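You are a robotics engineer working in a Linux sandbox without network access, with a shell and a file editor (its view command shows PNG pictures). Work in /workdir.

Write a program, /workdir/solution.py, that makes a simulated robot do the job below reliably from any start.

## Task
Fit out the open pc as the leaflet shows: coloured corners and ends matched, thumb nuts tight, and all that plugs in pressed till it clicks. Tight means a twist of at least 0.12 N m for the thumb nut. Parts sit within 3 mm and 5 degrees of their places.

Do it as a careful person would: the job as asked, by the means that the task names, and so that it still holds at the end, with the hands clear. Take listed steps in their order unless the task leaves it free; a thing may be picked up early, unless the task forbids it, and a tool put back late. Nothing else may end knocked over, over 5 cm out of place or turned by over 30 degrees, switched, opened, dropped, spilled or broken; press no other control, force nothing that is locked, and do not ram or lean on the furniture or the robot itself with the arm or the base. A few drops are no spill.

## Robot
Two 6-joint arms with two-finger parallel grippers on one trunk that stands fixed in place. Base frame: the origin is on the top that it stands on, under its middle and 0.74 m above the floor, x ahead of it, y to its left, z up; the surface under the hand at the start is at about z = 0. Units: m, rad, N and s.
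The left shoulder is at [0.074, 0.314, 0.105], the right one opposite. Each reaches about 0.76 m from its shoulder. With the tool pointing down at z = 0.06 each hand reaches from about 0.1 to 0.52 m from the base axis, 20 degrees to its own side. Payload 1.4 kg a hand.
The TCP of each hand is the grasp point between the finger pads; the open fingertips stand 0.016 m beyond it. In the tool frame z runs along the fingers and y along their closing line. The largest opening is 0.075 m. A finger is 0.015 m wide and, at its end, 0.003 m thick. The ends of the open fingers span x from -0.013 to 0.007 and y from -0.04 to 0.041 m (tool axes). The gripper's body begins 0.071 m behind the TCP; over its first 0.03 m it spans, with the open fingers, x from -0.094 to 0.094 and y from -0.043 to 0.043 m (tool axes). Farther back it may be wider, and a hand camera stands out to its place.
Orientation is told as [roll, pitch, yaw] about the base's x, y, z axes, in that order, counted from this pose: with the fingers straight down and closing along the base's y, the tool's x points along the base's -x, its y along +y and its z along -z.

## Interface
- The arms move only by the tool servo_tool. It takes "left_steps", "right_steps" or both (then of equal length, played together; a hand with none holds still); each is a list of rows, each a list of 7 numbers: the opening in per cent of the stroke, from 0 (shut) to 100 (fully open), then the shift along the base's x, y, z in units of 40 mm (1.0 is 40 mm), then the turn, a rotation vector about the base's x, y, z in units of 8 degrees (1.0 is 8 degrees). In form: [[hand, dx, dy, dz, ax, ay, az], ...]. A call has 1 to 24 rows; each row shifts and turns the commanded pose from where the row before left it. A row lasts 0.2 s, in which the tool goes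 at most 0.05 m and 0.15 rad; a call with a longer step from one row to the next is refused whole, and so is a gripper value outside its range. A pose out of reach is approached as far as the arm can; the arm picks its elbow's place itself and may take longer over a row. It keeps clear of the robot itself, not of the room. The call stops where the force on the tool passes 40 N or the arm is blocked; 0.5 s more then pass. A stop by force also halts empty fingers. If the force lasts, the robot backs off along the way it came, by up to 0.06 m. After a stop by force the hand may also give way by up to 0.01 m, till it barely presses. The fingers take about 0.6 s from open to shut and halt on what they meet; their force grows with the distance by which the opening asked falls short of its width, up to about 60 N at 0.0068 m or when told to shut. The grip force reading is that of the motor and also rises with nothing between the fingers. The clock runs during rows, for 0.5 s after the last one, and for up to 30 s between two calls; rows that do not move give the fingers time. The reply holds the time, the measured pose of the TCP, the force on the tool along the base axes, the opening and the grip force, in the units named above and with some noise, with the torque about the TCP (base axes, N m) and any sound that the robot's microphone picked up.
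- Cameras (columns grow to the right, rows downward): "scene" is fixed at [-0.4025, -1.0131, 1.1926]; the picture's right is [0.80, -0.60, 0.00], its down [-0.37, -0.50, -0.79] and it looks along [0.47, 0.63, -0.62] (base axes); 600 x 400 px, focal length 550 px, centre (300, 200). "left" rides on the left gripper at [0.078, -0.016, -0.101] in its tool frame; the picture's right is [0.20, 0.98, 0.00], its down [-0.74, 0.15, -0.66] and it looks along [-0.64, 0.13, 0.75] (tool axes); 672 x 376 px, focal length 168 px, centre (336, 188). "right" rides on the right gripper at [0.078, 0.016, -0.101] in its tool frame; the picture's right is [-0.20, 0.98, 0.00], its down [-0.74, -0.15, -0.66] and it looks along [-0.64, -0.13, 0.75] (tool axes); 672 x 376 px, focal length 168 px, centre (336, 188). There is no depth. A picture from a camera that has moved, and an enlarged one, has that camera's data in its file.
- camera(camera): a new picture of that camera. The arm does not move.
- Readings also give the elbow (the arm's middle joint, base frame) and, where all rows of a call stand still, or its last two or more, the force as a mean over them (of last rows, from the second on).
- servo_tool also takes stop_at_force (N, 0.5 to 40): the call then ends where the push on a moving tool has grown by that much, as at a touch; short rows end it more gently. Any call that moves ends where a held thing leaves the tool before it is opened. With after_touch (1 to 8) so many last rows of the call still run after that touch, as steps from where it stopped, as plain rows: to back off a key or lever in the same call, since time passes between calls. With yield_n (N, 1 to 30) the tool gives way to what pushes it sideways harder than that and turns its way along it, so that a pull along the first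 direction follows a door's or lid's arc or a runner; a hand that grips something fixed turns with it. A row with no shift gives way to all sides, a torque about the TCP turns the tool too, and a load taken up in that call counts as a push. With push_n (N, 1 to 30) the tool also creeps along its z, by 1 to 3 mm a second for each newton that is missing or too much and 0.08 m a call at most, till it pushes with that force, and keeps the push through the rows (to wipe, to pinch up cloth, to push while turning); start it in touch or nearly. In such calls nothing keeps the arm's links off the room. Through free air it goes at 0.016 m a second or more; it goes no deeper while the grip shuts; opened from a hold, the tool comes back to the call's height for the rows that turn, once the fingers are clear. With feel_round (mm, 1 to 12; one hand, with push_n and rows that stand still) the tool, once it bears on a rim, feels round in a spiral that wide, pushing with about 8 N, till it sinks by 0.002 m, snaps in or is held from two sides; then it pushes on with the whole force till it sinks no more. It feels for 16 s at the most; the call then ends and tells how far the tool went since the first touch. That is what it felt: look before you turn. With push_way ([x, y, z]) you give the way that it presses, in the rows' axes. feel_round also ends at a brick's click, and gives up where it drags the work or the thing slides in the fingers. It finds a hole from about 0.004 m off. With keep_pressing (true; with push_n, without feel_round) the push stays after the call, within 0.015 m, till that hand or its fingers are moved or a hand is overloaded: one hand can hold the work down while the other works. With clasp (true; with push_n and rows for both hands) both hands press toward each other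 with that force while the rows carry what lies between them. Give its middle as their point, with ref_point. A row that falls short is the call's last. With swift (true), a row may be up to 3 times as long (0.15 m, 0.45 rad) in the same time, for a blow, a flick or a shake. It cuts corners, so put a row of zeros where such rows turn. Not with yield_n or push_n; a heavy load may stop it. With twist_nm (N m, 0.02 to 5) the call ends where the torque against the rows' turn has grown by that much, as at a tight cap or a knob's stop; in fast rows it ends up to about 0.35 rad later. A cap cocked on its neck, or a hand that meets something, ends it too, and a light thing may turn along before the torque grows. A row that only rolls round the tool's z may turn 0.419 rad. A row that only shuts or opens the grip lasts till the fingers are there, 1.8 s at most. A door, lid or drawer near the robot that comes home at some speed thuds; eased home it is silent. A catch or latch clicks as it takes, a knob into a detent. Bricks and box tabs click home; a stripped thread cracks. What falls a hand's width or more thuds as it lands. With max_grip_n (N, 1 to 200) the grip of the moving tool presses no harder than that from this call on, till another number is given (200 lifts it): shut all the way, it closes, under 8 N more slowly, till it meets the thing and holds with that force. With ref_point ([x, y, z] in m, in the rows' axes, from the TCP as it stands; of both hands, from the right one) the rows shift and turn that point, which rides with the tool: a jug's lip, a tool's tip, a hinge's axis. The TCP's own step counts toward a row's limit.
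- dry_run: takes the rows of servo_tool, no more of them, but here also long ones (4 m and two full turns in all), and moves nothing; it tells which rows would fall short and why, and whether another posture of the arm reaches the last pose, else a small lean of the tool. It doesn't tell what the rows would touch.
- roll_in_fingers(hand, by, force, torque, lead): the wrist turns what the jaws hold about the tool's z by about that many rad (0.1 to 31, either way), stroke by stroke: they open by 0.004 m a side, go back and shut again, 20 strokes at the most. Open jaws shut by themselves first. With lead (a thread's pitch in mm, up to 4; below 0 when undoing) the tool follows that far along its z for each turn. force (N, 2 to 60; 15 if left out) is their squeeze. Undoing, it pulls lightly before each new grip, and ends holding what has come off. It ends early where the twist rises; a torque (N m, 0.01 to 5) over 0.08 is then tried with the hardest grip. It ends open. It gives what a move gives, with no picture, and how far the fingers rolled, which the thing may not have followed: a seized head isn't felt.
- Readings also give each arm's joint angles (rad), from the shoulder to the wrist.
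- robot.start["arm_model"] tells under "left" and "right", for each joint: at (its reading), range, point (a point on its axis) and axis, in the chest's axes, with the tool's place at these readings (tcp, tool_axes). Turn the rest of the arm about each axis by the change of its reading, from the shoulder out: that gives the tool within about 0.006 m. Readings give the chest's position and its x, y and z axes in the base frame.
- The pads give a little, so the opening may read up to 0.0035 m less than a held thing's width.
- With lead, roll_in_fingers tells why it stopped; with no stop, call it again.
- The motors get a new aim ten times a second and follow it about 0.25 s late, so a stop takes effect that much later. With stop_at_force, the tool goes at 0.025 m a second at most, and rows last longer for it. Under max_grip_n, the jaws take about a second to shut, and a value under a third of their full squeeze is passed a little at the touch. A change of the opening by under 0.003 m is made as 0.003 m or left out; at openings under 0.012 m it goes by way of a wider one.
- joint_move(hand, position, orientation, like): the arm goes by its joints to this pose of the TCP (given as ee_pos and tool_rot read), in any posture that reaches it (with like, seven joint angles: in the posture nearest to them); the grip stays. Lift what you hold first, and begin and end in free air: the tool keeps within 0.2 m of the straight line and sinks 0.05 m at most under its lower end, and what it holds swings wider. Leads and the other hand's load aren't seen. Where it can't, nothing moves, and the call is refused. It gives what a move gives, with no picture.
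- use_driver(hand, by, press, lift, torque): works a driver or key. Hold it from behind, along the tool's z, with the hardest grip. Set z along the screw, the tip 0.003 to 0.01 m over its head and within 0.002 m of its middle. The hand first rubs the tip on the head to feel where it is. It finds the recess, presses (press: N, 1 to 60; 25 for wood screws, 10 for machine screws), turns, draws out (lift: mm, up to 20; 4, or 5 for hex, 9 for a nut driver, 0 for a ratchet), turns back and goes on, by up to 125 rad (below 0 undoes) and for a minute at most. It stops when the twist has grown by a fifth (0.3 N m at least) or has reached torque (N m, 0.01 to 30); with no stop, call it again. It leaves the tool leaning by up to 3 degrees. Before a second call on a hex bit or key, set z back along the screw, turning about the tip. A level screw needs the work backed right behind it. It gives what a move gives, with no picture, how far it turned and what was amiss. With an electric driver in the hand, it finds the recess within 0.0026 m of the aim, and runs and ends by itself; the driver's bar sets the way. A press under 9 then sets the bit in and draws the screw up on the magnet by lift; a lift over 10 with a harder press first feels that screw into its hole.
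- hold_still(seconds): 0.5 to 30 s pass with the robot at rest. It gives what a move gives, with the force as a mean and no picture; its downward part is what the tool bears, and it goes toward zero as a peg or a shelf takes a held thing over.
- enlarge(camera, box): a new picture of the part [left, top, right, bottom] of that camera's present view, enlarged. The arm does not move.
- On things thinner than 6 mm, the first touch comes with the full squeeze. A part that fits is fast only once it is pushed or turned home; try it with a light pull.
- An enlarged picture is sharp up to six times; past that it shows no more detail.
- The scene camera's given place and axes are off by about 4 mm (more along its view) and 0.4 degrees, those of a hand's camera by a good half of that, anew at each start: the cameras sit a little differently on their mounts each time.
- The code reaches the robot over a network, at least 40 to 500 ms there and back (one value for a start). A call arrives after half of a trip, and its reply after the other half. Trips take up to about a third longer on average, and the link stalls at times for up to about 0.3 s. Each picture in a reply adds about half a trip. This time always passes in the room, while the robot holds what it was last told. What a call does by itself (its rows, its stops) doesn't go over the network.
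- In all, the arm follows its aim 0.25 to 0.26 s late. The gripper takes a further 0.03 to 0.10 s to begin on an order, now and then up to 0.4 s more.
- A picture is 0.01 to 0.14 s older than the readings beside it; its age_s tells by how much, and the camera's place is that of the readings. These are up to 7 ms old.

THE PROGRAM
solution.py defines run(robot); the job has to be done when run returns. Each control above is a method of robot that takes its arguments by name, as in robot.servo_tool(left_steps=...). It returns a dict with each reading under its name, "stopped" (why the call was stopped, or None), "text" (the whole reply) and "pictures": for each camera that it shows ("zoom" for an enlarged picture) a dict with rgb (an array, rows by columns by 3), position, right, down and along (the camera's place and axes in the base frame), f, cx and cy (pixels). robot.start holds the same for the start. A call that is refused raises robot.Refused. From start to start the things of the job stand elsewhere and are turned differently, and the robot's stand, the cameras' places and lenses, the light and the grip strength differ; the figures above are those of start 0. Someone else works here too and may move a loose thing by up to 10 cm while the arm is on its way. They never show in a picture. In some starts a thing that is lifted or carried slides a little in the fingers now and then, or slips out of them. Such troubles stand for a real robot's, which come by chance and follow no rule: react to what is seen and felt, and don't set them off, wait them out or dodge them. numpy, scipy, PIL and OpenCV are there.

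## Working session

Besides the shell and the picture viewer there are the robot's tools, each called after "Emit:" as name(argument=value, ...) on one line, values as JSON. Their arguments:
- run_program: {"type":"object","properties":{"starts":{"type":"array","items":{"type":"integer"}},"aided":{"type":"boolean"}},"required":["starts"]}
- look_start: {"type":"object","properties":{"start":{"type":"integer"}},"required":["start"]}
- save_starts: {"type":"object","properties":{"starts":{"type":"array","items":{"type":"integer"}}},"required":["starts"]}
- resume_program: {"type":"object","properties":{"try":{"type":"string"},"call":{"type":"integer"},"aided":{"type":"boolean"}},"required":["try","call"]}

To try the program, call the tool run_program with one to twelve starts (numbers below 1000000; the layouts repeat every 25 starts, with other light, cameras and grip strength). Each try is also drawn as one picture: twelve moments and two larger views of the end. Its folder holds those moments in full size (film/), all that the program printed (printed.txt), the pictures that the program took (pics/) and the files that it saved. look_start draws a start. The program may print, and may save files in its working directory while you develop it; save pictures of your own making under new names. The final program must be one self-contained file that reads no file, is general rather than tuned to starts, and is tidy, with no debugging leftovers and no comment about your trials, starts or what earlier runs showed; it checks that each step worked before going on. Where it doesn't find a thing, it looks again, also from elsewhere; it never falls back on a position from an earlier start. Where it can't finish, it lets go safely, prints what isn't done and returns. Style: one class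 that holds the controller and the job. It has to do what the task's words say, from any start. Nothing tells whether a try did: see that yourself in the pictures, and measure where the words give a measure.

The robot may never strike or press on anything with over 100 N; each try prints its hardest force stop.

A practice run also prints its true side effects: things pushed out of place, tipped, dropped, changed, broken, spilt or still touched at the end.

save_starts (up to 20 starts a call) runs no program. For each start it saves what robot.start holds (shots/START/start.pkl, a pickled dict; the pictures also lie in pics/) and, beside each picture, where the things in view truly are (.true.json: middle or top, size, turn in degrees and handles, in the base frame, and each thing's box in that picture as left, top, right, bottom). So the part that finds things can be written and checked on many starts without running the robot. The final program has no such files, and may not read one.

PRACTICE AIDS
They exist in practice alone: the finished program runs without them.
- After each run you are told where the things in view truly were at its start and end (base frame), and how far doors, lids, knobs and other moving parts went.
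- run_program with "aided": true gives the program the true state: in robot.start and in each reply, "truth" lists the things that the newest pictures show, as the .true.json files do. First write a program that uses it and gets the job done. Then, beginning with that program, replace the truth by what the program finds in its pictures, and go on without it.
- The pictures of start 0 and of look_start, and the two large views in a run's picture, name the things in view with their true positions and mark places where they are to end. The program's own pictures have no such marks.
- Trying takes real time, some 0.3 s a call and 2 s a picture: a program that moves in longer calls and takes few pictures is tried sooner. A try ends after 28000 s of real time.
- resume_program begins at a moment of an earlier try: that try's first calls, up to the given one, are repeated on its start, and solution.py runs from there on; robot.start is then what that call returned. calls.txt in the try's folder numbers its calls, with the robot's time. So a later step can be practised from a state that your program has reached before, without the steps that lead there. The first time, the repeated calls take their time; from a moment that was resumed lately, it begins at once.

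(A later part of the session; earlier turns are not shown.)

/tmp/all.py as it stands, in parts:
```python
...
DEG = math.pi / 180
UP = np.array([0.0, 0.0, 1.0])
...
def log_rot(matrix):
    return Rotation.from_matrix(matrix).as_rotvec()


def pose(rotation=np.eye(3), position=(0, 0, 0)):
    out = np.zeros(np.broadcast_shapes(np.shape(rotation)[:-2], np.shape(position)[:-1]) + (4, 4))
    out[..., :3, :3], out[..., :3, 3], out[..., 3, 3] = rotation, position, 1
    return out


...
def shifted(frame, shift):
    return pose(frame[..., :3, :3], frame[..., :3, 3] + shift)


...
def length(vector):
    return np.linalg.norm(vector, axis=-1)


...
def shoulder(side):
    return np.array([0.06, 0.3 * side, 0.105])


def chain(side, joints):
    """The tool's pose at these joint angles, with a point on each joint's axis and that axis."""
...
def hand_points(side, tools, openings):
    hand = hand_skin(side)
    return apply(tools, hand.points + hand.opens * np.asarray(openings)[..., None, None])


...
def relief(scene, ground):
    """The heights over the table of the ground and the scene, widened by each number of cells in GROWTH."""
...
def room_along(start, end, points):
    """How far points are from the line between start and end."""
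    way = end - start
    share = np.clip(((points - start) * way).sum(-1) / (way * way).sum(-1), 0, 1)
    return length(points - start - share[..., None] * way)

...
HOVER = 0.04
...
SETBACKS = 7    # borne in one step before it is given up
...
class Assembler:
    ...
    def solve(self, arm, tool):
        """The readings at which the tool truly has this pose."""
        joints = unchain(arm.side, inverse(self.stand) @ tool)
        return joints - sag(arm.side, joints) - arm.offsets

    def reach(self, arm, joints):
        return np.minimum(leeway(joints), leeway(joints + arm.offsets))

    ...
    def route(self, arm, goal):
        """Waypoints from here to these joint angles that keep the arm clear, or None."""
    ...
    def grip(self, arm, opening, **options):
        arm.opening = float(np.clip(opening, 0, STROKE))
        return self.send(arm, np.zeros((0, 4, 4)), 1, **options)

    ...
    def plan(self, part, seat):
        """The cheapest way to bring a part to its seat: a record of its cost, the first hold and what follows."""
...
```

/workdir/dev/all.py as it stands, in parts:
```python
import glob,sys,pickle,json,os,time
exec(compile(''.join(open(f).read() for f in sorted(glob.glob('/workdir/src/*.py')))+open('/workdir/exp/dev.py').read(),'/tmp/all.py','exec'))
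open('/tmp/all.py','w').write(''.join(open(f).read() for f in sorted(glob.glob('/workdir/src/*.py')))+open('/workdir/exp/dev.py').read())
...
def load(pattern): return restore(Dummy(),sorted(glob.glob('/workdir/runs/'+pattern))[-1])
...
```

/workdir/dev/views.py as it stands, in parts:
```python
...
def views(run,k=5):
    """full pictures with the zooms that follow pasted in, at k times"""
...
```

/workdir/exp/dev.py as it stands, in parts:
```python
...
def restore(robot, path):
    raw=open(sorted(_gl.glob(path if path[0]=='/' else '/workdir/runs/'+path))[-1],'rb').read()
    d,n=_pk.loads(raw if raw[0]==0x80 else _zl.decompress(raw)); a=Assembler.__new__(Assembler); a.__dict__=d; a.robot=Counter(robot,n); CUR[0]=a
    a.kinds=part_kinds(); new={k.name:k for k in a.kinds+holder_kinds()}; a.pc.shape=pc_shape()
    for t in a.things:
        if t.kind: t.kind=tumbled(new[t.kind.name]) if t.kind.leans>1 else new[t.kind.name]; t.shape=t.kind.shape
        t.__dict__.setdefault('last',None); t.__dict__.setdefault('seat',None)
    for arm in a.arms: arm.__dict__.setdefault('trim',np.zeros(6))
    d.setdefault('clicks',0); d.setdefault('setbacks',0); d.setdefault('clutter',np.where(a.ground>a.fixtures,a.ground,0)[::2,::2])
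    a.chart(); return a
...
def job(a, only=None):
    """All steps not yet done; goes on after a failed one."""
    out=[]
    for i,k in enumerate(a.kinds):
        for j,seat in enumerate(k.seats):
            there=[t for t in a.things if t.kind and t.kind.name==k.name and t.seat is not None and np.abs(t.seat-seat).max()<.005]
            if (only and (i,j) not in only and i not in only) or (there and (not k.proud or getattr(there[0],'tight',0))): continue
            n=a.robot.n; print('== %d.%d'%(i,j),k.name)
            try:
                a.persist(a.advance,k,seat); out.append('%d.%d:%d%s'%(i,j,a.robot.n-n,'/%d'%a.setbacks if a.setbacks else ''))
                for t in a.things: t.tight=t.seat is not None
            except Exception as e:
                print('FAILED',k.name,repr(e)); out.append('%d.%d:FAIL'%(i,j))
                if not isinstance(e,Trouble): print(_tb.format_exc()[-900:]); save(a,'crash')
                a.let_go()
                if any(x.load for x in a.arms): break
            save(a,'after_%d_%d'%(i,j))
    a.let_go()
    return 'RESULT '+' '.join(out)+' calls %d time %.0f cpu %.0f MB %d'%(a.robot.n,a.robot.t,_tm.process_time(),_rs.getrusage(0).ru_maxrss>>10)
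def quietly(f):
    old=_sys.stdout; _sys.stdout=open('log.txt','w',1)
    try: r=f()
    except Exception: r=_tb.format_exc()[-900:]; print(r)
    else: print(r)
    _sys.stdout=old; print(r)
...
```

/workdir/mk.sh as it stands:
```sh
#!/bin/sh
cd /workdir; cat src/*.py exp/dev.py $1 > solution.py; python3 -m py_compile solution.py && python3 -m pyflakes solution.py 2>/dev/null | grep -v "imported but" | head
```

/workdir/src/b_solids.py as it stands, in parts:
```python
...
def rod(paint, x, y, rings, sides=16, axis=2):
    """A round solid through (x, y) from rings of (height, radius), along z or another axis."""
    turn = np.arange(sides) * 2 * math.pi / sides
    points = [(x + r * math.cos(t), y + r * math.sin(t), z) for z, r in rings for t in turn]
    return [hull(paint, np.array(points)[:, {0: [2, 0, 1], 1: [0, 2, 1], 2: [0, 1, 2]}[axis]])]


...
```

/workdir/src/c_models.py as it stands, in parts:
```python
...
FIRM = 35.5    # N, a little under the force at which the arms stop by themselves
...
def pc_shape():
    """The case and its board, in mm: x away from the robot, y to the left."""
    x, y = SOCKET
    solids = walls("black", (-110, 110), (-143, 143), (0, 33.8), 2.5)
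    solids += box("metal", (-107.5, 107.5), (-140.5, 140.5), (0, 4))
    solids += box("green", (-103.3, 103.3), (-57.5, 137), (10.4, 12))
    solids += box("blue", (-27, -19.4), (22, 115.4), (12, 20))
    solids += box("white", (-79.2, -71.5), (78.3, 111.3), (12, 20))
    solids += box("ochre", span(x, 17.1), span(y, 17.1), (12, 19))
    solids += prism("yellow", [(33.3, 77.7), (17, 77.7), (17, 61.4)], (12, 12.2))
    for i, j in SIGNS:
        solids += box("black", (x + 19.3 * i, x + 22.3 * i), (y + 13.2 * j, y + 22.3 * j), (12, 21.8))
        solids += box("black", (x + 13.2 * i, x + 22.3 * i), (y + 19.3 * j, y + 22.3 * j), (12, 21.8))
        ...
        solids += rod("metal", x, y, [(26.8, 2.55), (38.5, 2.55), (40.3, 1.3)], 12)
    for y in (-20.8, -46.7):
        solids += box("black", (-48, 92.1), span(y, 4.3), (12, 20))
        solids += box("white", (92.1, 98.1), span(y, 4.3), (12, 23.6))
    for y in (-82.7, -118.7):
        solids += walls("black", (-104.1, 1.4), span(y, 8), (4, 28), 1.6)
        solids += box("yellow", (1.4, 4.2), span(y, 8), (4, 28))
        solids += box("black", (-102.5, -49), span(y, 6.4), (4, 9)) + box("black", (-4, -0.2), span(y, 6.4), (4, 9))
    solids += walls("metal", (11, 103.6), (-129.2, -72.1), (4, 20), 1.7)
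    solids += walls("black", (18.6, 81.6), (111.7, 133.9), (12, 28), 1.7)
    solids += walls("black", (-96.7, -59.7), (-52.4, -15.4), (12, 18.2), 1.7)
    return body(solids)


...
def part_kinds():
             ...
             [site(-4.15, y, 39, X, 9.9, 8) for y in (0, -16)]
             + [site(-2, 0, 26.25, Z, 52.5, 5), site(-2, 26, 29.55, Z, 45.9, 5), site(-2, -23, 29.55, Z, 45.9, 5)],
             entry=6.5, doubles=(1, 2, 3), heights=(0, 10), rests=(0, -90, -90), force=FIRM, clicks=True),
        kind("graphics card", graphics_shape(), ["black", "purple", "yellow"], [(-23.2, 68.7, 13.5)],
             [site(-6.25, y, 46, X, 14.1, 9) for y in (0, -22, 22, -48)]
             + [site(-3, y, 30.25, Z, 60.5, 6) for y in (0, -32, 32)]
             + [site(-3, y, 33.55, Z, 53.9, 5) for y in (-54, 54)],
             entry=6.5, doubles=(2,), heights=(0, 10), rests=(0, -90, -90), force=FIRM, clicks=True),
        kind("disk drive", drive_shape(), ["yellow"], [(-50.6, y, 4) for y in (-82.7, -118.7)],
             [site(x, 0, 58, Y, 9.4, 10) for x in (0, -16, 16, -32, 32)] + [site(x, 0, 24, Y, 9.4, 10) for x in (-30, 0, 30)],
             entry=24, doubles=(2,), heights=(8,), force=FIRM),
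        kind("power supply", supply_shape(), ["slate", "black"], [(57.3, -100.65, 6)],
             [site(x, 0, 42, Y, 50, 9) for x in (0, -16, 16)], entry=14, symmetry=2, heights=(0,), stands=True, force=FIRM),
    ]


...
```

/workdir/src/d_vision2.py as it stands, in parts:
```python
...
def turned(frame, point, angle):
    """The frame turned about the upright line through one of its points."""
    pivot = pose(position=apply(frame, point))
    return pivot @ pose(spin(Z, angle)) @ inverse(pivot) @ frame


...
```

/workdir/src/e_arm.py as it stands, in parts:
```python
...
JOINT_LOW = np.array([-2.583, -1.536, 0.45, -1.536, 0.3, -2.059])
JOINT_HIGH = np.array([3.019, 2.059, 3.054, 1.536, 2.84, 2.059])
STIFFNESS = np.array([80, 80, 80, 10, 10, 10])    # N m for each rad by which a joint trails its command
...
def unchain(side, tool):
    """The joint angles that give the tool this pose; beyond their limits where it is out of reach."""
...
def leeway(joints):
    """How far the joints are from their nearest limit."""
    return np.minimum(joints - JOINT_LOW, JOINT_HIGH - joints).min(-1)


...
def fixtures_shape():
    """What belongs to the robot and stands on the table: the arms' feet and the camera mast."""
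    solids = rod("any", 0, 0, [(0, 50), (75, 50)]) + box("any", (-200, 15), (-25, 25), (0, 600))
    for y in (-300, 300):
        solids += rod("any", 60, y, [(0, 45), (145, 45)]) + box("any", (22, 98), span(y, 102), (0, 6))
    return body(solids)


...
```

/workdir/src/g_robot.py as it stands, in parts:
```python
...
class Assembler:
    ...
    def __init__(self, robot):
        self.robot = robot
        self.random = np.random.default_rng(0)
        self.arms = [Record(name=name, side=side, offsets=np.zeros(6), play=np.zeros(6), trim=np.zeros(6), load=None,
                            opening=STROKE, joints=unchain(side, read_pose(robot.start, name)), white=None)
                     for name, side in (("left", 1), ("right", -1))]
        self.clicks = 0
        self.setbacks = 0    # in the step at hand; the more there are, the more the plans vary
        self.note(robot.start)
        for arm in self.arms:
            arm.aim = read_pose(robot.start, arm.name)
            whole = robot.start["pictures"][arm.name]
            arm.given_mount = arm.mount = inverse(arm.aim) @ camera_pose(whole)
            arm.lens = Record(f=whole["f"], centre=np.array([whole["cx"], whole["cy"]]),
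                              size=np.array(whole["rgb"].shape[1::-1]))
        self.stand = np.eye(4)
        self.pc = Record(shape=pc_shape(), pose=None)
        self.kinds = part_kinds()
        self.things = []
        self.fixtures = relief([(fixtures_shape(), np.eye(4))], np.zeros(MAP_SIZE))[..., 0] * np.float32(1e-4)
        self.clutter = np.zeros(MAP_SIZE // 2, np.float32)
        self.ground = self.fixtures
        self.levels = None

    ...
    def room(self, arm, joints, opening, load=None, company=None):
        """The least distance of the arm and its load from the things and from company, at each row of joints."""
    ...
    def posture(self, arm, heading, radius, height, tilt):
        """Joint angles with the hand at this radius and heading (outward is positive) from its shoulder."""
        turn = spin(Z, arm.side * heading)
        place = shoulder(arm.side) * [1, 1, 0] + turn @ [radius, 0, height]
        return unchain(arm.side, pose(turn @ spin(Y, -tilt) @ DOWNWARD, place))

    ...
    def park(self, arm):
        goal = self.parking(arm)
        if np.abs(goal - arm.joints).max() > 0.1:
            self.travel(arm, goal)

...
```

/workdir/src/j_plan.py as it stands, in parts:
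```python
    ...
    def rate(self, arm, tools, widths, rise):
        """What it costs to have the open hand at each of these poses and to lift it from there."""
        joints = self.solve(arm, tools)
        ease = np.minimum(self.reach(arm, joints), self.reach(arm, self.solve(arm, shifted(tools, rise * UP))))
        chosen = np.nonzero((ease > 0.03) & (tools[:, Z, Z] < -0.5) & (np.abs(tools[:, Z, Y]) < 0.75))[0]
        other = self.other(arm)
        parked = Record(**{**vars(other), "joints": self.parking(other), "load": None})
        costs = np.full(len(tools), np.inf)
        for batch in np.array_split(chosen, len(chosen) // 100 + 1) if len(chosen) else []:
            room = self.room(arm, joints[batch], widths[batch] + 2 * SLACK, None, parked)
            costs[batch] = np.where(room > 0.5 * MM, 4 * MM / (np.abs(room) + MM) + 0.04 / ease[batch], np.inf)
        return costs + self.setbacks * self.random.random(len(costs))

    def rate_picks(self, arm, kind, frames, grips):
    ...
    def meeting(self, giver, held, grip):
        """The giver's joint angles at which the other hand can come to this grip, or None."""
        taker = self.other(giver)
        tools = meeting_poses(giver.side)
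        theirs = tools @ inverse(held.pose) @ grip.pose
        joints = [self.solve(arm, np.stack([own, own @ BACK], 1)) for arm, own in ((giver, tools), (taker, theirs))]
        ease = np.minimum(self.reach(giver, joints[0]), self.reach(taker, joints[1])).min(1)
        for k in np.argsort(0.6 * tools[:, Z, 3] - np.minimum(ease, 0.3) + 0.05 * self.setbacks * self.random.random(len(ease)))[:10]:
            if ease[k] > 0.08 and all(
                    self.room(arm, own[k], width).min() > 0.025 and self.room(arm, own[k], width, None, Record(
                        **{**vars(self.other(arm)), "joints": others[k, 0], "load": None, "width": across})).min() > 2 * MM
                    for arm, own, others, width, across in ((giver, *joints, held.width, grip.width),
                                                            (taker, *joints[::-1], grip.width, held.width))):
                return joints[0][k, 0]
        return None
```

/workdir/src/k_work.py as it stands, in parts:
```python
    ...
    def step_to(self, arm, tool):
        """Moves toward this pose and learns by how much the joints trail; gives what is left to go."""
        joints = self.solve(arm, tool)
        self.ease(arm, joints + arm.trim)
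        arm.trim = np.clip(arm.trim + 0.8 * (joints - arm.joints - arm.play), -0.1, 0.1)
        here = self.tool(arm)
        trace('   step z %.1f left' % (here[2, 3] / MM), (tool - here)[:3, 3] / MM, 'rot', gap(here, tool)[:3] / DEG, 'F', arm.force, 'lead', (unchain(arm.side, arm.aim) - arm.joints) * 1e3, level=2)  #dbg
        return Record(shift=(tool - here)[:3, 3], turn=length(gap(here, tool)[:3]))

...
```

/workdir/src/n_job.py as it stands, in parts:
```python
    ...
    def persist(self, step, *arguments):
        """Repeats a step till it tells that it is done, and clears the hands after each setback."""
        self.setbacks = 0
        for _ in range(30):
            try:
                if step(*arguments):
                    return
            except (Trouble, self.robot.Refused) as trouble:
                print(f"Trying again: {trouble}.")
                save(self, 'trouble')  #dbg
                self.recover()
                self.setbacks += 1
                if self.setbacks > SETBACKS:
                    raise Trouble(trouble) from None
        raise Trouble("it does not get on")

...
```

```bash
cd /workdir; cut -c1-190 runs/028_start11/log.txt
```

```text
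== 0.0 processor
[118] plan processor holds [12, 12] ends [0.8 inf] cost 1.3 left insert
[123] inspect processor found 0.39 look 0.50 [-0.4 -0.3  0.6 -0.8 -0.4  1.1] at [259.5 149.   21.6]
[132] load processor views 1 found 0.50 width 36.1 [ 1.6 -0.1  0.  -1.6 -0.   0.5]
[132] plan processor holds [1, 0] ends [0.8 inf] cost 0.8 left insert
[138]    register left found 0.33 [0.  0.2 0. ] [ 1.  -0.5 -0.2]
[139]    register right found 0.43 [-0.3  0.1 -0.1] [-0.5 -0.6  0.2]
[139] load processor views 2 found 0.35 width 36.1 [-0.3 -0.7  0.2 -0.8  0.1  1.1]
[145]    register left found 0.33 [0.  0.1 0. ] [ 1.  -0.6 -0.1]
[146]    register right found 0.43 [-0.3  0.1 -0.1] [-0.6 -0.6  0.2]
[146] load processor views 2 found 0.36 width 36.1 [-0.4  0.5 -0.1 -0.1 -0.   0.1]
[158] touch [ 0.1 -0.2  0.   0.7 -0.1 -0.3] height -0.2
[159]    register left found 0.35 [-0.   0.1  0. ] [ 0.7 -0.5  0.7]
[160]    register right found 0.42 [-0.3  0.1 -0.1] [-0.8 -0.4  0.1]
[160] load processor views 2 found 0.26 width 36.1 [-0.2 -1.   0.2  0.4 -0.1 -0.3]
[160]   seen [ 0.3 -1.3 -0.2  0.  -0.1  0.8] height 1.4
[162]    press 8 moved [ 0.   0.6 -0.7] F [1.7 1.  7.8]
[162] pressed 8 F [1.7 1.  7.8] silent
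[167]    register left found 0.35 [0.1 0.2 0.1] [ 0.9 -0.2 -0.1]
[168]    register right found 0.43 [-0.4  0.1 -0.1] [-0.6 -0.4 -0.2]
[168] seated processor views 2 found 0.37 [ 0.3 -1.5 -0.3 -0.4 -0.7  0.6]
== 1.0 large heat sink
[168] plan large heat sink holds [12, 0] ends [0.3 inf] cost 0.6 left insert
[174] inspect large heat sink found 0.64 look 0.66 [-0.2 -0.2 -0.   0.1 -0.4  1.1] at [400.6 148.5  -0.4]
[184] load large heat sink views 1 found 0.59 width 55.6 [-0.1 -0.3 -0.1  1.1 -0.3 -1.5]
[184] plan large heat sink holds [1, 0] ends [0.3 inf] cost 0.3 left insert
[191]    register left found 0.35 [-0.4  0.1 -0.1] [ 0.6 -1.  -0.2]
[192]    register right found 0.44 [-0.   0.2  0.2] [-1.3  0.   0.1]
[192] load large heat sink views 2 found 0.57 width 55.6 [-0.2  0.4 -0.1  0.5 -0.1 -0.6]
[195]    register left found 0.35 [-0.5  0.1 -0. ] [ 0.7 -0.9 -0.1]
[196]    register right found 0.42 [0.  0.2 0.2] [-1.1  0.3 -0. ]
[196] load large heat sink views 2 found 0.56 width 55.6 [-0.1  0.1  0.  -0.1 -0.   0.1]
[216] touch [ 0.1 -0.1  0.1  0.3  0.7 -0.4] height -0.2
[217]    register left found 0.34 [-0.4  0.2 -0.1] [ 0.6 -0.8  0.6]
[218]    register right found 0.44 [0.1 0.2 0.3] [-1.3  0.6 -0.1]
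[218] load large heat sink views 2 found 0.53 width 55.6 [ 0.1 -0.1 -0.   0.1 -0.  -0.1]
[218]   seen [ 0.1 -0.   0.1  0.1  0.8  0.4] height 0.5
[220]    press 8 moved [-0.4 -0.5 -0.7] F [1.7 1.  6.7]
[220] pressed 8 F [1.7 1.  6.7] silent
[225]    register left found 0.35 [-0.3  0.1 -0. ] [ 0.9 -0.7  0.3]
[226]    register right found 0.46 [0.  0.1 0.3] [-1.5  0.5 -0.2]
[226] seated large heat sink views 2 found 0.65 [ 0.1 -0.1  0.3 -0.8 -0.3  0.4]
== 2.0 thumb nut
[226] plan thumb nut holds [6, 0] ends [0.6 inf] cost 10.8 left hand_over
[226] plan thumb nut holds [0, 0] ends [0.6 inf] cost inf
[226] plan thumb nut holds [12, 4] ends [0.6 inf] cost 7.4 right hand_over
[226] plan thumb nut holds [8, 0] ends [0.6 inf] cost 11.6 left hand_over
Trying again: the right arm was held up: out of reach.
[234] plan thumb nut holds [6, 0] ends [0.8 inf] cost 11.2 left hand_over
[234] plan thumb nut holds [0, 0] ends [0.8 inf] cost inf
[234] plan thumb nut holds [12, 4] ends [0.8 inf] cost 8.3 right hand_over
[234] plan thumb nut holds [8, 0] ends [0.6 inf] cost 12.1 left hand_over
Trying again: the right arm was held up: out of reach.
[241] plan thumb nut holds [6, 0] ends [0.8 inf] cost 11.5 left hand_over
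[241] plan thumb nut holds [0, 0] ends [0.9 inf] cost inf
[241] plan thumb nut holds [12, 4] ends [0.8 inf] cost 8.2 right hand_over
[241] plan thumb nut holds [8, 0] ends [0.8 inf] cost 12.5 left hand_over
Trying again: the right arm was held up: out of reach.
[248] plan thumb nut holds [6, 0] ends [0.9 inf] cost 11.4 left hand_over
[248] plan thumb nut holds [0, 0] ends [0.8 inf] cost inf
[248] plan thumb nut holds [12, 4] ends [ 1. inf] cost 8.0 right hand_over
[248] plan thumb nut holds [8, 0] ends [0.7 inf] cost 13.0 left hand_over
Trying again: the right arm was held up: out of reach.
[255] plan thumb nut holds [6, 0] ends [1.6 inf] cost 11.8 left hand_over
[255] plan thumb nut holds [0, 0] ends [0.9 inf] cost inf
[255] plan thumb nut holds [12, 4] ends [0.9 inf] cost 9.0 right hand_over
[255] plan thumb nut holds [8, 0] ends [1.3 inf] cost 13.2 left hand_over
Trying again: the right arm was held up: out of reach.
[262] plan thumb nut holds [6, 0] ends [0.9 inf] cost 13.5 left hand_over
[262] plan thumb nut holds [0, 0] ends [0.8 inf] cost inf
[262] plan thumb nut holds [12, 4] ends [ 1. inf] cost 9.6 right hand_over
[262] plan thumb nut holds [8, 0] ends [1.5 inf] cost 12.9 left hand_over
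Trying again: the right arm was held up: out of reach.
[269] plan thumb nut holds [6, 0] ends [0.7 inf] cost 10.9 left hand_over
[269] plan thumb nut holds [0, 0] ends [1.1 inf] cost inf
[269] plan thumb nut holds [12, 4] ends [0.9 inf] cost 8.2 right hand_over
[269] plan thumb nut holds [8, 0] ends [1.1 inf] cost 13.4 left hand_over
Trying again: the right arm was held up: out of reach.
[276] plan thumb nut holds [6, 0] ends [0.9 inf] cost 11.8 left hand_over
[276] plan thumb nut holds [0, 0] ends [0.8 inf] cost inf
[276] plan thumb nut holds [12, 4] ends [1.2 inf] cost 9.6 right hand_over
[276] plan thumb nut holds [8, 0] ends [ 1. inf] cost 12.1 left hand_over
Trying again: the right arm was held up: out of reach.
FAILED thumb nut Trouble(Trouble('the right arm was held up: out of reach'))
== 9.0 disk drive
[287] plan disk drive holds [10, 0] ends [0.2 inf] cost 9.6 left hand_over
[287] plan disk drive holds [8, 0] ends [0.2 inf] cost 9.9 left hand_over
[292] inspect disk drive found 0.49 look 0.34 [-0.1  0.7 -0.1 -1.2 -2.3  0.5] at [422.1 621.8   8.7]
[304] load disk drive views 1 found 0.57 width 9.0 [ 0.   0.3 -0.3 -1.1 -0.2 -0.9]
[304] plan disk drive holds [1, 0] ends [0.2 inf] cost 8.9 left hand_over
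[314]    register right found 0.50 [-0.2  0.5  0.4] [ 1.2  0.8 -2.5]
[314] load disk drive views 2 found 0.44 width 9.0 [-0.1 -0.1 -0.1  1.2 -0.4 -2.6]
[318] offer found 0.64 [-0.1 -0.3 -0.1 -3.5 -2.1 -1.1]
[322] offer found 0.66 [ 0.1 -0.3 -0.1  0.1  0.1  0.5]
[331] load disk drive views 1 found 0.64 width 8.8 [-0.4  0.2  0.  -0.  -0.4  0.1]
[331] plan disk drive holds [0, 1] ends [0.2 inf] cost 4.5 right hand_over
[340]    register left found 0.51 [ 0.1  0.3 -0.1] [ 1.1 -1.2 -1.3]
[340] load disk drive views 2 found 0.71 width 8.8 [ 0.6 -0.2  0.8  0.3 -0.2 -1.4]
[343] offer found 0.73 [-0.2  0.5 -1.   1.4  2.7 -0.4]
[347] offer found 0.73 [-0.1  0.   0.   0.2 -0.   0.4]
[356] load disk drive views 1 found 0.64 width 8.8 [-0.3 -0.  -0.2 -0.6 -0.5  0.4]
[356] plan disk drive holds [1, 0] ends [0.2 inf] cost 0.2 left insert
[362]    register left found 0.40 [ 0.1 -0.   0.1] [ 0.6  0.9 -0.1]
[363]    register right found 0.50 [-0.5 -0.1 -0.2] [ 0.2 -1.2  0.1]
[363] load disk drive views 2 found 0.61 width 8.8 [-0.9  0.2 -0.4  0.5 -0.1 -1.5]
[365]    register left found 0.41 [ 0.1 -0.   0. ] [ 0.7  0.7 -0.2]
[366]    register right found 0.50 [-0.5 -0.1 -0.2] [ 0.1 -1.3  0. ]
[366] load disk drive views 2 found 0.60 width 8.8 [-0.   0.1  0.2  0.   0.  -0. ]
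[379] touch [ 0.1 -0.1 -0.1 -0.5  0.4  2.6] height 2.7
[380]    register left found 0.45 [0.2 0.1 0.1] [-0.1  1.  -0. ]
[381]    register right found 0.45 [-0.5 -0.1 -0.2] [-0.2 -1.   0.4]
[381] load disk drive views 2 found 0.61 width 8.8 [ 0.5 -0.1  0.4  0.1 -0.3 -0.5]
[381]   seen [-0.2 -0.1 -0.4 -1.3 -0.   3.2] height 3.4
[383]    press 8 moved [ 0.6  1.1 -1. ] F [-0.5 -0.2  5.6]
[384]    press 16 moved [ 0.5  1.  -2.4] F [ 0.1 -0.6 13. ]
[384] pressed 16 F [ 0.1 -0.6 13. ] click
[389]    register left found 0.46 [ 0.1 -0.  -0.1] [ 1.  -0.2 -0.4]
[390]    register right found 0.45 [-0.4 -0.1 -0.1] [-0.4 -1.   0.5]
[390] seated disk drive views 2 found 0.71 [ 0.3  0.2 -0.3 -1.7  0.2  2.2]
RESULT 0.0:50 1.0:58 2.0:FAIL 9.0:103 calls 397 time 731 cpu 50 MB 185
```

```bash
cd /workdir; sed -n '226,236p' runs/028_start11/calls.txt; python3 - <<'E'
exec(open('/workdir/dev/all.py').read())
np.set_printoptions(precision=3)
a=load('028_start11/state_0226*.pkl')
k=a.kinds[2]; ns=[t for t in a.things if t.kind is k]
p=a.plan(ns[2],k.seats[0]); arm=p.hold.arm
T=shifted(ns[2].pose@p.hold.grip.pose,HOVER*UP); q=a.solve(arm,T); print(T,q,a.reach(arm,q),arm.joints,arm.offsets)
print(a.route(arm,q))
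b=load('028_start11/state_023*trouble.pkl'); print(b.arms[1].joints, chain(-1,b.arms[1].joints).tool, b.arms[0].joints)
E
```

```text
226 365.1 s enlarge
227 374.7 s servo_tool
228 375.9 s servo_tool
229 378.1 s servo_tool
230 380.0 s servo_tool
231 381.9 s servo_tool
232 382.8 s joint_move
233 387.6 s servo_tool
234 392.2 s servo_tool
235 397.1 s servo_tool
236 398.9 s servo_tool
[226] plan thumb nut holds [12, 4] ends [0.631   inf] cost 7.4 right hand_over
[[-0.964 -0.198  0.177  0.056]
 [-0.196  0.98   0.033  0.173]
 [-0.18  -0.003 -0.984  0.058]
 [ 0.     0.     0.     1.   ]] [1.56  0.851 0.823 1.402 1.77  1.317] 0.12113495692498444 [1.108 0.543 0.995 0.67  1.644 0.806] [-0.015  0.023 -0.009  0.012 -0.036  0.025]
[array([1.159, 0.195, 1.538, 0.884, 1.655, 0.874]), array([1.56 , 0.851, 0.823, 1.402, 1.77 , 1.317]), array([1.56 , 0.851, 0.823, 1.402, 1.77 , 1.317])]
[1.521 0.826 0.84  1.401 1.763 1.286] [[-0.954 -0.228  0.194  0.074]
 [-0.219  0.974  0.064  0.17 ]
 [-0.203  0.018 -0.979  0.075]
 [ 0.     0.     0.     1.   ]] [-0.694 -0.459  1.7    1.448  1.572 -0.002]
```

```bash
cd /workdir; cat > exp/r2.py <<'E'

def run(robot):
    a=restore(robot,'020_start11/state_*stock.pkl')
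    def dry(arm,qs):
        aims=np.concatenate([[arm.aim],chain(arm.side,np.array(qs)).tool])
        turns = log_rot(aims[1:, :3, :3] @ np.swapaxes(aims[:-1, :3, :3], 1, 2)) / (8 * DEG)
        rows=np.c_[np.full(len(turns),100),np.diff(aims[:, :3, 3], axis=0) / 0.04,turns]
        try: r=robot.dry_run(**{arm.name+'_steps':rows.tolist()})
        except robot.Refused as e: return 'refused %s'%e
        return r['text']
    for arm in a.arms: a.park(arm)
    arm=a.arms[1]
    for r,z,tilt in ((0.47,0.06,0.18),(0.35,0.06,0),(0.25,0.06,0),(0.55,0.03,0.6),(0.2,0.03,-0.3)):
        qs=list(np.linspace(unchain(-1,arm.aim),a.posture(arm,-1.0,r,z,tilt),8)[1:])+[a.posture(arm,-h,r,z,tilt) for h in np.linspace(1.05,1.85,17)]
        print(r,z,tilt,dry(arm,qs)[:600])
    for tilt in (0,-0.3,-0.55):
      for yaw in (0,1.5):
        qs=[a.posture(arm,0,r,0.025,tilt) for r in np.linspace(0.22,0.06,17)]
        qs=[unchain(-1,turned(chain(-1,q).tool,[0,0,0],yaw)) for q in qs]; ok=[leeway(q)>0 for q in qs]
        qs=list(np.linspace(unchain(-1,arm.aim),qs[0],8)[1:])+qs
        print('near',tilt,yaw,sum(ok),np.round(a.room(arm,np.array(qs[7:]),.075)*1e3),dry(arm,qs)[:400])
E
./mk.sh exp/r2.py
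```

```text
(no output)
```

Emit:
resume_program(try="020_start11", call=118)

```text
start 11: the program ran to its end; ended at 175 s after 12 calls; force stops 0; side effects: none; picture: runs/029_start11/film.png
truly, at the start (base frame, m): processor middle [0.261, 0.146, 0.023], turned -90.0 degrees; large heat sink middle [0.401, 0.146, 0.018], turned -91.0 degrees; power supply middle [0.519, 0.106, 0.028], turned 111.0 degrees; thumb nut middle [0.055, 0.167, 0.008], turned 91.0 degrees; thumb nut middle [0.176, 0.298, 0.008], turned -180.0 degrees; thumb nut middle [0.661, 0.1, 0.008], turned -8.0 degrees; red cooler fan middle [0.393, 0.006, 0.008], turned -73.0 degrees; small heat sink middle [0.502, -0.016, 0.01], turned 179.0 degrees; memory module middle [0.236, 0.616, 0.029], turned -91.0 degrees; memory module middle [0.28, 0.616, 0.029], turned -91.0 degrees; graphics card middle [0.17, 0.617, 0.008], turned -112.0 degrees; network card middle [0.164, 0.48, 0.006], turned 7.0 degrees; disk drive middle [0.424, 0.615, 0.046], turned -91.0 degrees; disk drive middle [0.47, 0.614, 0.046], turned -91.0 degrees; number pad middle [0.366, -0.29, 0.008], turned -90.0 degrees; open pc middle [0.368, 0.37, 0.02], turned -90.0 degrees
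truly, at the end (base frame, m): processor middle [0.261, 0.146, 0.023], turned -90.0 degrees; large heat sink middle [0.401, 0.146, 0.018], turned -91.0 degrees; white case fan middle [0.257, 0.04, 0.036], turned -90.0 degrees; power supply middle [0.519, 0.106, 0.028], turned 111.0 degrees; thumb nut middle [0.055, 0.167, 0.008], turned 91.0 degrees; thumb nut middle [0.176, 0.298, 0.008], turned -180.0 degrees; thumb nut middle [0.187, 0.133, 0.008], turned 177.0 degrees; thumb nut middle [0.661, 0.1, 0.008], turned -8.0 degrees; red cooler fan middle [0.393, 0.006, 0.008], turned -73.0 degrees; memory module middle [0.236, 0.616, 0.029], turned -91.0 degrees; memory module middle [0.28, 0.616, 0.029], turned -91.0 degrees; graphics card middle [0.17, 0.617, 0.008], turned -112.0 degrees; network card middle [0.164, 0.48, 0.006], turned 7.0 degrees; disk drive middle [0.424, 0.615, 0.046], turned -91.0 degrees; disk drive middle [0.47, 0.614, 0.046], turned -91.0 degrees; open pc middle [0.368, 0.37, 0.02], turned -90.0 degrees
6 m and 0.017 rad; no clear posture reaches the last pose from here)
0.55 0.03 0.6 right hand would fall short: row 15, 16, 17, 18, 19, 20, 21, 22, 23, 24 (row 15: the arm would meet the other arm; short by 0.021 m and 0.035 rad; no clear posture reaches the last pose from here; it does with the tool turned by [0.14, 0.192, 0.105] rad about the base axes)
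0.2 0.03 -0.3 right hand would fall short: row 16, 17, 18, 19, 20, 21, 22, 23, 24 (row 16: the arm would meet the robot's body; short by 0.005 m and 0.017 rad; no clear posture reaches the last pose from here)
near 0 0 17 [-84. -84. -83. -83. -83. -83. -83. -83. -83. -83. -83. -83. -82. -82. -82. -82. -82.] right hand would fall short: row 15, 16, 17, 18, 19, 20, 21, 22, 23, 24 (row 15: the arm would meet the robot's body; short by 0.01 m and 0.0 rad; no clear posture reaches the last pose from here)
near 0 1.5 17 [ -85.  -85.  -85.  -84.  -84.  -84.  -84.  -84.  -84.  -84.  -84.  -84. -101. -136. -136. -136. -135.] right hand would fall short: row 18, 19, 20, 21, 22, 23, 24 (row 18: the arm would meet the robot's body; short by 0.009 m and 0.0 rad; no clear posture reaches the last pose from here)
near -0.3 0 17 [-84. -84. -84. -84. -84. -84. -84. -84. -84. -84. -83. -83. -83. -83. -83. -83. -83.] right hand would fall short: row 18, 19, 20, 21, 22, 23, 24 (row 18: the arm would meet the robot's body; short by 0.007 m and 0.0 rad; no clear posture reaches the last pose from here; it does with the tool turned by [-0.506, 0.0, 0.157] rad about the base axes)
near -0.3 1.5 17 [ -87.  -87.  -86.  -86.  -86.  -86.  -86.  -86.  -86.  -85.  -85.  -85.  -95. -138. -138. -137. -137.] right hand would fall short: row 18, 19, 20, 21, 22, 23, 24 (row 18: the arm would meet the robot's body; short by 0.004 m and 0.0 rad; no clear posture reaches the last pose from here)
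near -0.55 0 17 [-84. -84. -84. -84. -84. -84. -83. -83. -83. -83. -83. -83. -83. -83. -83. -83. -83.] right hand would fall short: row 21, 22, 23, 24 (row 21: the arm would meet the robot's body; short by 0.009 m and 0.0 rad; no clear posture reaches the last pose from here; it does with the tool turned by [-0.454, 0.0, 0.279] rad about the base axes)
near -0.55 1.5 17 [ -87.  -87.  -87.  -86.  -86.  -86.  -86.  -86.  -85.  -85.  -85.  -85.  -84. -138. -138. -138. -137.] right hand would fall short: row 19, 20, 21, 22, 23, 24 (row 19: the arm would meet the robot's body; short by 0.004 m and 0.0 rad; no clear posture reaches the last pose from here)
```

```bash
cd /workdir; head -3 runs/029_start11/printed.txt | cut -c1-330; python3 - <<'E'
exec(open('/workdir/dev/all.py').read())
np.set_printoptions(precision=3)
a=load('020_start11/state_*stock.pkl'); arm=a.arms[1]; a.levels=relief([],0*a.ground)
# distance of the hand from own column at the first failing rows
for tilt,yaw,row in ((0,0,15),(0,1.5,18),(-.3,0,18),(-.3,1.5,18),(-.55,0,21),(-.55,1.5,19)):
    r=np.linspace(0.22,0.06,17)[row-8]+0.008
    T=turned(chain(-1,a.posture(arm,0,r,0.025,tilt)).tool,[0,0,0],yaw); P=hand_points(-1,T,.075)-shoulder(-1)*[1,1,0]
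    d=length(P[:,:2]); q=unchain(-1,T); L=chain(-1,q)
    print(tilt,yaw,round(r,3),'min r %.3f at z %.3f'%(d.min(),P[d.argmin(),2]),'below.145 %.3f'%d[P[:,2]<.145].min(),'upper %.3f'%room_along(L.points[1],L.points[2],P+shoulder(-1)*[1,1,0]).min(),q)
E
```

```text
0.47 0.06 0.18 right hand would fall short: row 18, 19, 20, 21, 22, 23, 24 (row 18: the arm would meet the other arm; short by 0.016 m and 0.035 rad; no clear posture reaches the last pose from here; it does with the tool turned by [0.244, 0.07, 0.0] rad about the base axes)
0.35 0.06 0 right hand would fall short: row 18, 19, 20, 21, 22, 23, 24 (row 18: the arm would meet the robot's body; short by 0.005 m and 0.017 rad; no clear posture reaches the last pose from here)
0.25 0.06 0 right hand would fall short: row 17, 18, 19, 20, 21, 22, 23, 24 (row 17: the arm would meet the robot's body; short by 0.006 m and 0.017 rad; no clear posture reaches the last pose from here)
0 0 0.158 min r 0.048 at z 0.149 below.145 0.048 upper 0.030 [ 0.    -0.191  2.405  0.927  1.571 -0.   ]
0 1.5 0.128 min r 0.063 at z 0.087 below.145 0.063 upper 0.048 [ 0.323 -0.485  2.591  1.036  1.571 -1.177]
-0.3 0 0.128 min r 0.051 at z 0.147 below.145 0.071 upper 0.030 [ 0.     0.013  2.328  1.101  1.571 -0.   ]
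-0.3 1.5 0.128 min r 0.067 at z 0.086 below.145 0.067 upper 0.052 [ 0.595 -0.258  2.55   1.038  1.805 -0.883]
-0.55 0 0.098 min r 0.053 at z 0.163 below.145 0.086 upper 0.023 [ 0.     0.17   2.32   1.202  1.571 -0.   ]
-0.55 1.5 0.118 min r 0.064 at z 0.071 below.145 0.064 upper 0.051 [ 0.775 -0.032  2.519  1.084  1.925 -0.647]
```

```bash
cd /workdir
cat > dev/ed.py <<'E'
def sub(f,a,b,n=1):
    f='/workdir/src/'+f if '/' not in f else f
    s=open(f).read(); assert s.count(a)>=1,(f,a); open(f,'w').write(s.replace(a,b) if n==0 else s.replace(a,b,n))
def between(f,a,b,new):
    f='/workdir/src/'+f if '/' not in f else f
    s=open(f).read(); i=s.index(a); j=s.index(b,i+1) if b else len(s); open(f,'w').write(s[:i]+new+s[j:])
E
python3 - <<'E'
exec(open('/workdir/dev/ed.py').read())
sub('e_arm.py','JOINT_HIGH = np.array([3.019,','JOINT_HIGH = np.array([1.47,')
sub('e_arm.py','rod("any", 60, y, [(0, 45), (145, 45)])','rod("any", 60, y, [(0, 45), (145, 45)]) + rod("any", 60, y, [(0, 57), (95, 57)])')
sub('c_models.py','(-140.5, 140.5), (0, 4))','(-140.5, 140.5), (0, 6))')
sub('c_models.py','(4, 28)','(6, 28)',0)
sub('c_models.py','(4, 9))','(6, 11))',0)
sub('c_models.py','(-129.2, -72.1), (4, 20)','(-129.2, -72.1), (6, 20)')
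sub('c_models.py','[(-50.6, y, 4) for','[(-51.35, y, 6.2) for')
sub('c_models.py','entry=24, doubles=(2,), heights=(8,), force=FIRM),','entry=22, doubles=(2,), heights=(8,), force=FIRM, clicks=True),')
sub('g_robot.py','        self.setbacks = 0    # in the step at hand; the more there are, the more the plans vary\n','''        self.attempt = None    # the arm last sent to work, and its joint angles there
        self.setbacks = []    # the attempts that failed in the step at hand
''')
sub('j_plan.py','''        return costs + self.setbacks * self.random.random(len(costs))
''','''        return costs + self.distrust(arm, joints)

    def distrust(self, arm, joints):
        """What it costs to come near postures in which something went wrong; it also makes the plans vary."""
        near = [3 * np.exp(-(length(joints - tried) / 0.4) ** 2) for who, tried in filter(None, self.setbacks) if who is arm]
        return sum(near) + 0.5 * len(self.setbacks) * self.random.random(len(joints))
''')
sub('j_plan.py','+ 0.05 * self.setbacks * self.random.random(len(ease)))[:10]','+ 0.05 * doubts)[:10]')
sub('j_plan.py','''        for k in np.argsort(0.6''','''        doubts = self.distrust(giver, joints[0][:, 0]) + self.distrust(taker, joints[1][:, 1])
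        for k in np.argsort(0.6''')
sub('k_work.py','''        joints = self.solve(arm, tool)
        if np.abs(joints - arm.joints).max() > 0.12:''','''        joints = self.solve(arm, tool)
        self.attempt = arm, joints
        if np.abs(joints - arm.joints).max() > 0.12:''')
sub('n_job.py','        self.setbacks = 0\n','        self.setbacks = []\n')
sub('n_job.py','''                self.setbacks += 1
                if self.setbacks > SETBACKS:''','''                self.setbacks.append(self.attempt)
                if len(self.setbacks) > SETBACKS:''')
sub('/workdir/exp/dev.py',"d.setdefault('setbacks',0);","d['setbacks']=d.get('setbacks') or []; d.setdefault('attempt',None);")
sub('/workdir/exp/dev.py',"'/%d'%a.setbacks if","'/%d'%len(a.setbacks) if")
E
cat > exp/r1.py <<'E'

def run(robot):
    quietly(lambda: job(restore(robot,'028_start11/state_0226*.pkl'),[(2,0),(2,3)]))
E
./mk.sh exp/r1.py
```

```text
(no output)
```

Emit:
resume_program(try="028_start11", call=226)

```text
start 11: the program ran to its end; ended at 1488 s after 510 calls; force stops 0; side effects: none; picture: runs/030_start11/film.png
truly, at the start (base frame, m): processor middle [0.261, 0.146, 0.023], turned -90.0 degrees; large heat sink middle [0.401, 0.146, 0.018], turned -91.0 degrees; power supply middle [0.519, 0.106, 0.028], turned 111.0 degrees; thumb nut middle [0.055, 0.167, 0.008], turned 91.0 degrees; thumb nut middle [0.176, 0.298, 0.008], turned -180.0 degrees; thumb nut middle [0.661, 0.1, 0.008], turned -8.0 degrees; red cooler fan middle [0.393, 0.006, 0.008], turned -73.0 degrees; small heat sink middle [0.502, -0.016, 0.01], turned 179.0 degrees; memory module middle [0.236, 0.616, 0.029], turned -91.0 degrees; memory module middle [0.28, 0.616,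 0.029], turned -91.0 degrees; graphics card middle [0.17, 0.617, 0.008], turned -112.0 degrees; network card middle [0.164, 0.48, 0.006], turned 7.0 degrees; disk drive middle [0.424, 0.615, 0.046], turned -91.0 degrees; disk drive middle [0.47, 0.614, 0.046], turned -91.0 degrees; number pad middle [0.366, -0.29, 0.008], turned -90.0 degrees; open pc middle [0.368, 0.37, 0.02], turned -90.0 degrees
truly, at the end (base frame, m): large heat sink middle [0.417, 0.415, 0.041], turned -90.0 degrees; white case fan middle [0.257, 0.04, 0.036], turned -90.0 degrees; power supply middle [0.519, 0.106, 0.028], turned 111.0 degrees; thumb nut middle [0.055, 0.167, 0.008], turned 91.0 degrees; thumb nut middle [0.456, 0.452, 0.049], turned 169.0 degrees; thumb nut middle [0.381, 0.377, 0.049], turned 158.0 degrees; thumb nut middle [0.661, 0.1, 0.008], turned -8.0 degrees; red cooler fan middle [0.393, 0.006, 0.008], turned -73.0 degrees; memory module middle [0.236, 0.616, 0.029], turned -91.0 degrees; memory module middle [0.28, 0.616, 0.029], turned -91.0 degrees; graphics card middle [0.17, 0.617, 0.008], turned -112.0 degrees; network card middle [0.164, 0.48, 0.006], turned 7.0 degrees; disk drive middle [0.424, 0.615, 0.046], turned -91.0 degrees; disk drive middle [0.47, 0.614, 0.046], turned -91.0 degrees; open pc middle [0.368, 0.37, 0.02], turned -90.0 degrees; number pad middle [0.366, -0.29, 0.008], turned -90.0 degrees
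RESULT 2.0:273/2 2.3:231/2 calls 736 time 1488 cpu 30 MB 246
```

```bash
cd /workdir; cut -c1-170 runs/030_start11/log.txt | grep -v "plan\|register"
```

```text
== 2.0 thumb nut
[231] inspect thumb nut found 0.61 look 0.43 [-0.7  1.4 -0.   3.3 -0.7  0. ] at [168.1 135.9   1.2]
Trying again: the fingers met something over the thumb nut.
Trying again: the left arm was held up: out of reach.
[254] inspect thumb nut found 0.57 look 0.54 [ 0.2  3.1  0.3  1.  -1.7  0.4] at [168.1 322.9   2.1]
[265] load thumb nut views 1 found 0.43 width 15.5 [-0.1  0.9 -0.3 -1.  -0.1  0.3]
[272] load thumb nut views 2 found 0.40 width 15.5 [-0.1  1.5 -0.3  1.4 -0.4 -2.5]
[276] offer found 0.41 [-0.4 -0.2  0.   0.2  1.8  1. ]
[281] offer found 0.41 [ 0.1 -0.2  0.   0.1  0.3  0.1]
[290] load thumb nut views 1 found 0.38 width 9.5 [ 0.2  0.1 -0.   0.  -0.4  0.6]
[296] load thumb nut views 2 found 0.29 width 9.5 [-0.5 -2.   0.1  1.1 -0.  -1.3]
[300] offer found 0.50 [ 0.4  0.4 -0.   5.5  4.4 -4.7]
[304] offer found 0.50 [ 0.6  0.3 -0.  -0.5  0.9  0.5]
[313] load thumb nut views 1 found 0.37 width 15.1 [-0.5 -1.5  0.1 -1.1  0.1 -0.3]
[320] load thumb nut views 2 found 0.43 width 15.1 [ 0.3  6.3 -0.1  2.  -0.4 -3.2]
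[324] load thumb nut views 2 found 0.48 width 15.1 [ 0.6 -0.4 -0.1 -0.   0.3 -0.1]
[337] touch [ 0.1 -0.3  0.1  0.6  0.4  4.2] height 4.2
[339] load thumb nut views 2 found 0.42 width 15.1 [ 0.5  1.3 -0.3  0.1 -0.2  0. ]
[339]   seen [-1.   0.7  0.4  0.3 -0.3  4.9] height 5.0
[341]    press 8 moved [-0.6 -0.  -0.8] F [-1.8 -1.1  6.3]
[341] pressed 8 F [-1.8 -1.1  6.3] silent
[347] seated thumb nut views 2 found 0.44 [-0.6  0.1  0.4  0.  -0.3  4.8]
[347] strokes left tilt 24 run 19
[361] stroke 180 tq 50.0 F [-7.8 -4.   0.4] [ 0.3 -1.5 -2. ] 
[371] stroke 180 tq 10.0 F [-2.1 -2.2  0.5] [ 0.3 -0.9 -1.3] 
[381] stroke 180 tq 30.0 F [-5.3 -2.5 -0.9] [ 0.5 -1.6 -1.9] 
[391] stroke 180 tq 0.0 F [-2.9 -0.6  0.4] [ 0.4 -1.1 -1.8] 
[401] stroke 180 tq 30.0 F [-5.5 -5.1  0.3] [ 0.2 -1.9 -2.5] 
[411] stroke 180 tq 50.0 F [-1.6 -1.9  2.1] [ 0.6 -1.6 -0.2] 
[421] stroke 180 tq 0.0 F [-1.9 -2.   0.6] [ 0.7 -2.1 -1.2] 
[431] stroke 180 tq -30.0 F [-4.9 -2.9  0.4] [ 0.7 -1.5 -1.9] 
[442] stroke 179 tq 20.0 F [-4.1 -2.   0.9] [ 0.5 -1.7 -2.4] 
[452] stroke 180 tq 50.0 F [-6.4 -3.   0.4] [ 0.5 -1.7 -1.9] 
[463] stroke 180 tq 30.0 F [-1.8 -2.6  0.6] [ 0.7 -0.8 -1.9] 
[473] stroke 179 tq 90.0 F [-2.3 -1.4 -0.2] [ 0.5 -1.3 -1.4] 
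[482] stroke 1 tq -70.0 F [-3.8 -0.9  0.1] [-0.2 -0.1 -2.4] stopped in row 3 (left hand): the torque grew by the amount asked; the commanded pose is now the measured one
[490] stroke 4 tq -90.0 F [-3.5 -0.8 -2.4] [-0.4  0.2 -0.8] stopped in row 3 (left hand): the torque grew by the amount asked; the commanded pose is now the measured one
[493] tightened: left -0.1 stops 2
[499] seated thumb nut views 2 found 0.36 [-0.7 -1.   0.   0.6 -0.2 -0.1]
== 2.3 thumb nut
Trying again: the left arm was held up: out of reach.
[518] look_around thumb nut 0.1 [165.8 136.6   4.9] up [-1.   0.1  0.1] merit 0.49
Trying again: no way was found to fit the thumb nut.
[527] inspect thumb nut found 0.62 look 0.46 [ 1.   2.3  0.2 -0.3  0.7 -0. ] at [165.8 137.3   5.2]
[542] load thumb nut views 1 found 0.62 width 15.5 [-0.2 -0.3  0.3 -0.2 -0.2  0.5]
[549] load thumb nut views 2 found 0.36 width 15.5 [ 0.7 -0.1 -0.8  0.2  0.2 -0.3]
[553] load thumb nut views 2 found 0.33 width 15.5 [-0.   0.1  0.5  0.5 -0.4 -1.2]
[569] touch [-0.1 -0.4  0.   0.2 -0.4  4.3] height 4.3
[571] load thumb nut views 2 found 0.33 width 15.5 [-0.  -0.1 -0.2  0.   0.1  0. ]
[571]   seen [-0.3 -0.7  0.1  0.1 -0.2  4.9] height 4.9
[573]    press 8 moved [-1.   0.1 -1.7] F [-3.4  0.5  8.5]
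[573] pressed 8 F [-3.4  0.5  8.5] silent
[579] seated thumb nut views 2 found 0.40 [-0.1 -0.4  0.   0.  -0.3  4.9]
[579] strokes left tilt 8 run 18
[594] stroke 170 tq 0.0 F [-1.4  0.1  2. ] [ 0.3  0.5 -1.8] 
[603] stroke 169 tq 20.0 F [-0.4 -0.8  1.7] [ 0.8 -0.3 -2. ] 
[615] stroke 170 tq 50.0 F [-1.  -0.8  3.4] [ 0.   0.8 -0.5] 
[624] stroke 170 tq 10.0 F [ 0.  -0.1  2.4] [ 0.9  0.3 -1.9] 
[636] stroke 170 tq 40.0 F [-1.2 -1.2  3.6] [0.6 0.3 1.3] 
[646] stroke 170 tq 30.0 F [ 2.3 -0.1  3. ] [ 0.5  0.6 -0.6] 
[656] stroke 171 tq 70.0 F [1.  0.4 3.5] [ 0.3  0.4 -0.4] 
[666] stroke 171 tq 50.0 F [0.9 0.2 2.8] [ 1.1 -0.5 -1.9] 
[676] stroke 170 tq 40.0 F [-0.9 -1.2  2.8] [ 0.2  0.9 -0.8] 
[686] stroke 170 tq 10.0 F [ 0.5 -1.2  2.3] [ 1.   0.3 -1.1] 
[696] stroke 170 tq 60.0 F [-1.2 -0.6  2.5] [ 1.1  0.2 -1.5] 
[705] stroke 170 tq 30.0 F [-0.6  0.   3.4] [ 1.  -0.4 -1.4] 
[714] stroke 130 tq -10.0 F [ 0.   0.1 -1.4] [ 0.9  0.4 -0.3] stopped in row 19 (left hand): the torque grew by the amount asked; the commanded pose is now the measured o
[721] stroke 2 tq -110.0 F [ 1.3 -0.7 -0.1] [ 0.  -0.2  0.1] stopped in row 3 (left hand): the torque grew by the amount asked; the commanded pose is now the measured one
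[724] tightened: left -0.0 stops 2
[730] seated thumb nut views 2 found 0.49 [-0.1  0.2  0.2 -0.3 -0.3 -0.4]
RESULT 2.0:273/2 2.3:231/2 calls 736 time 1488 cpu 30 MB 246
```

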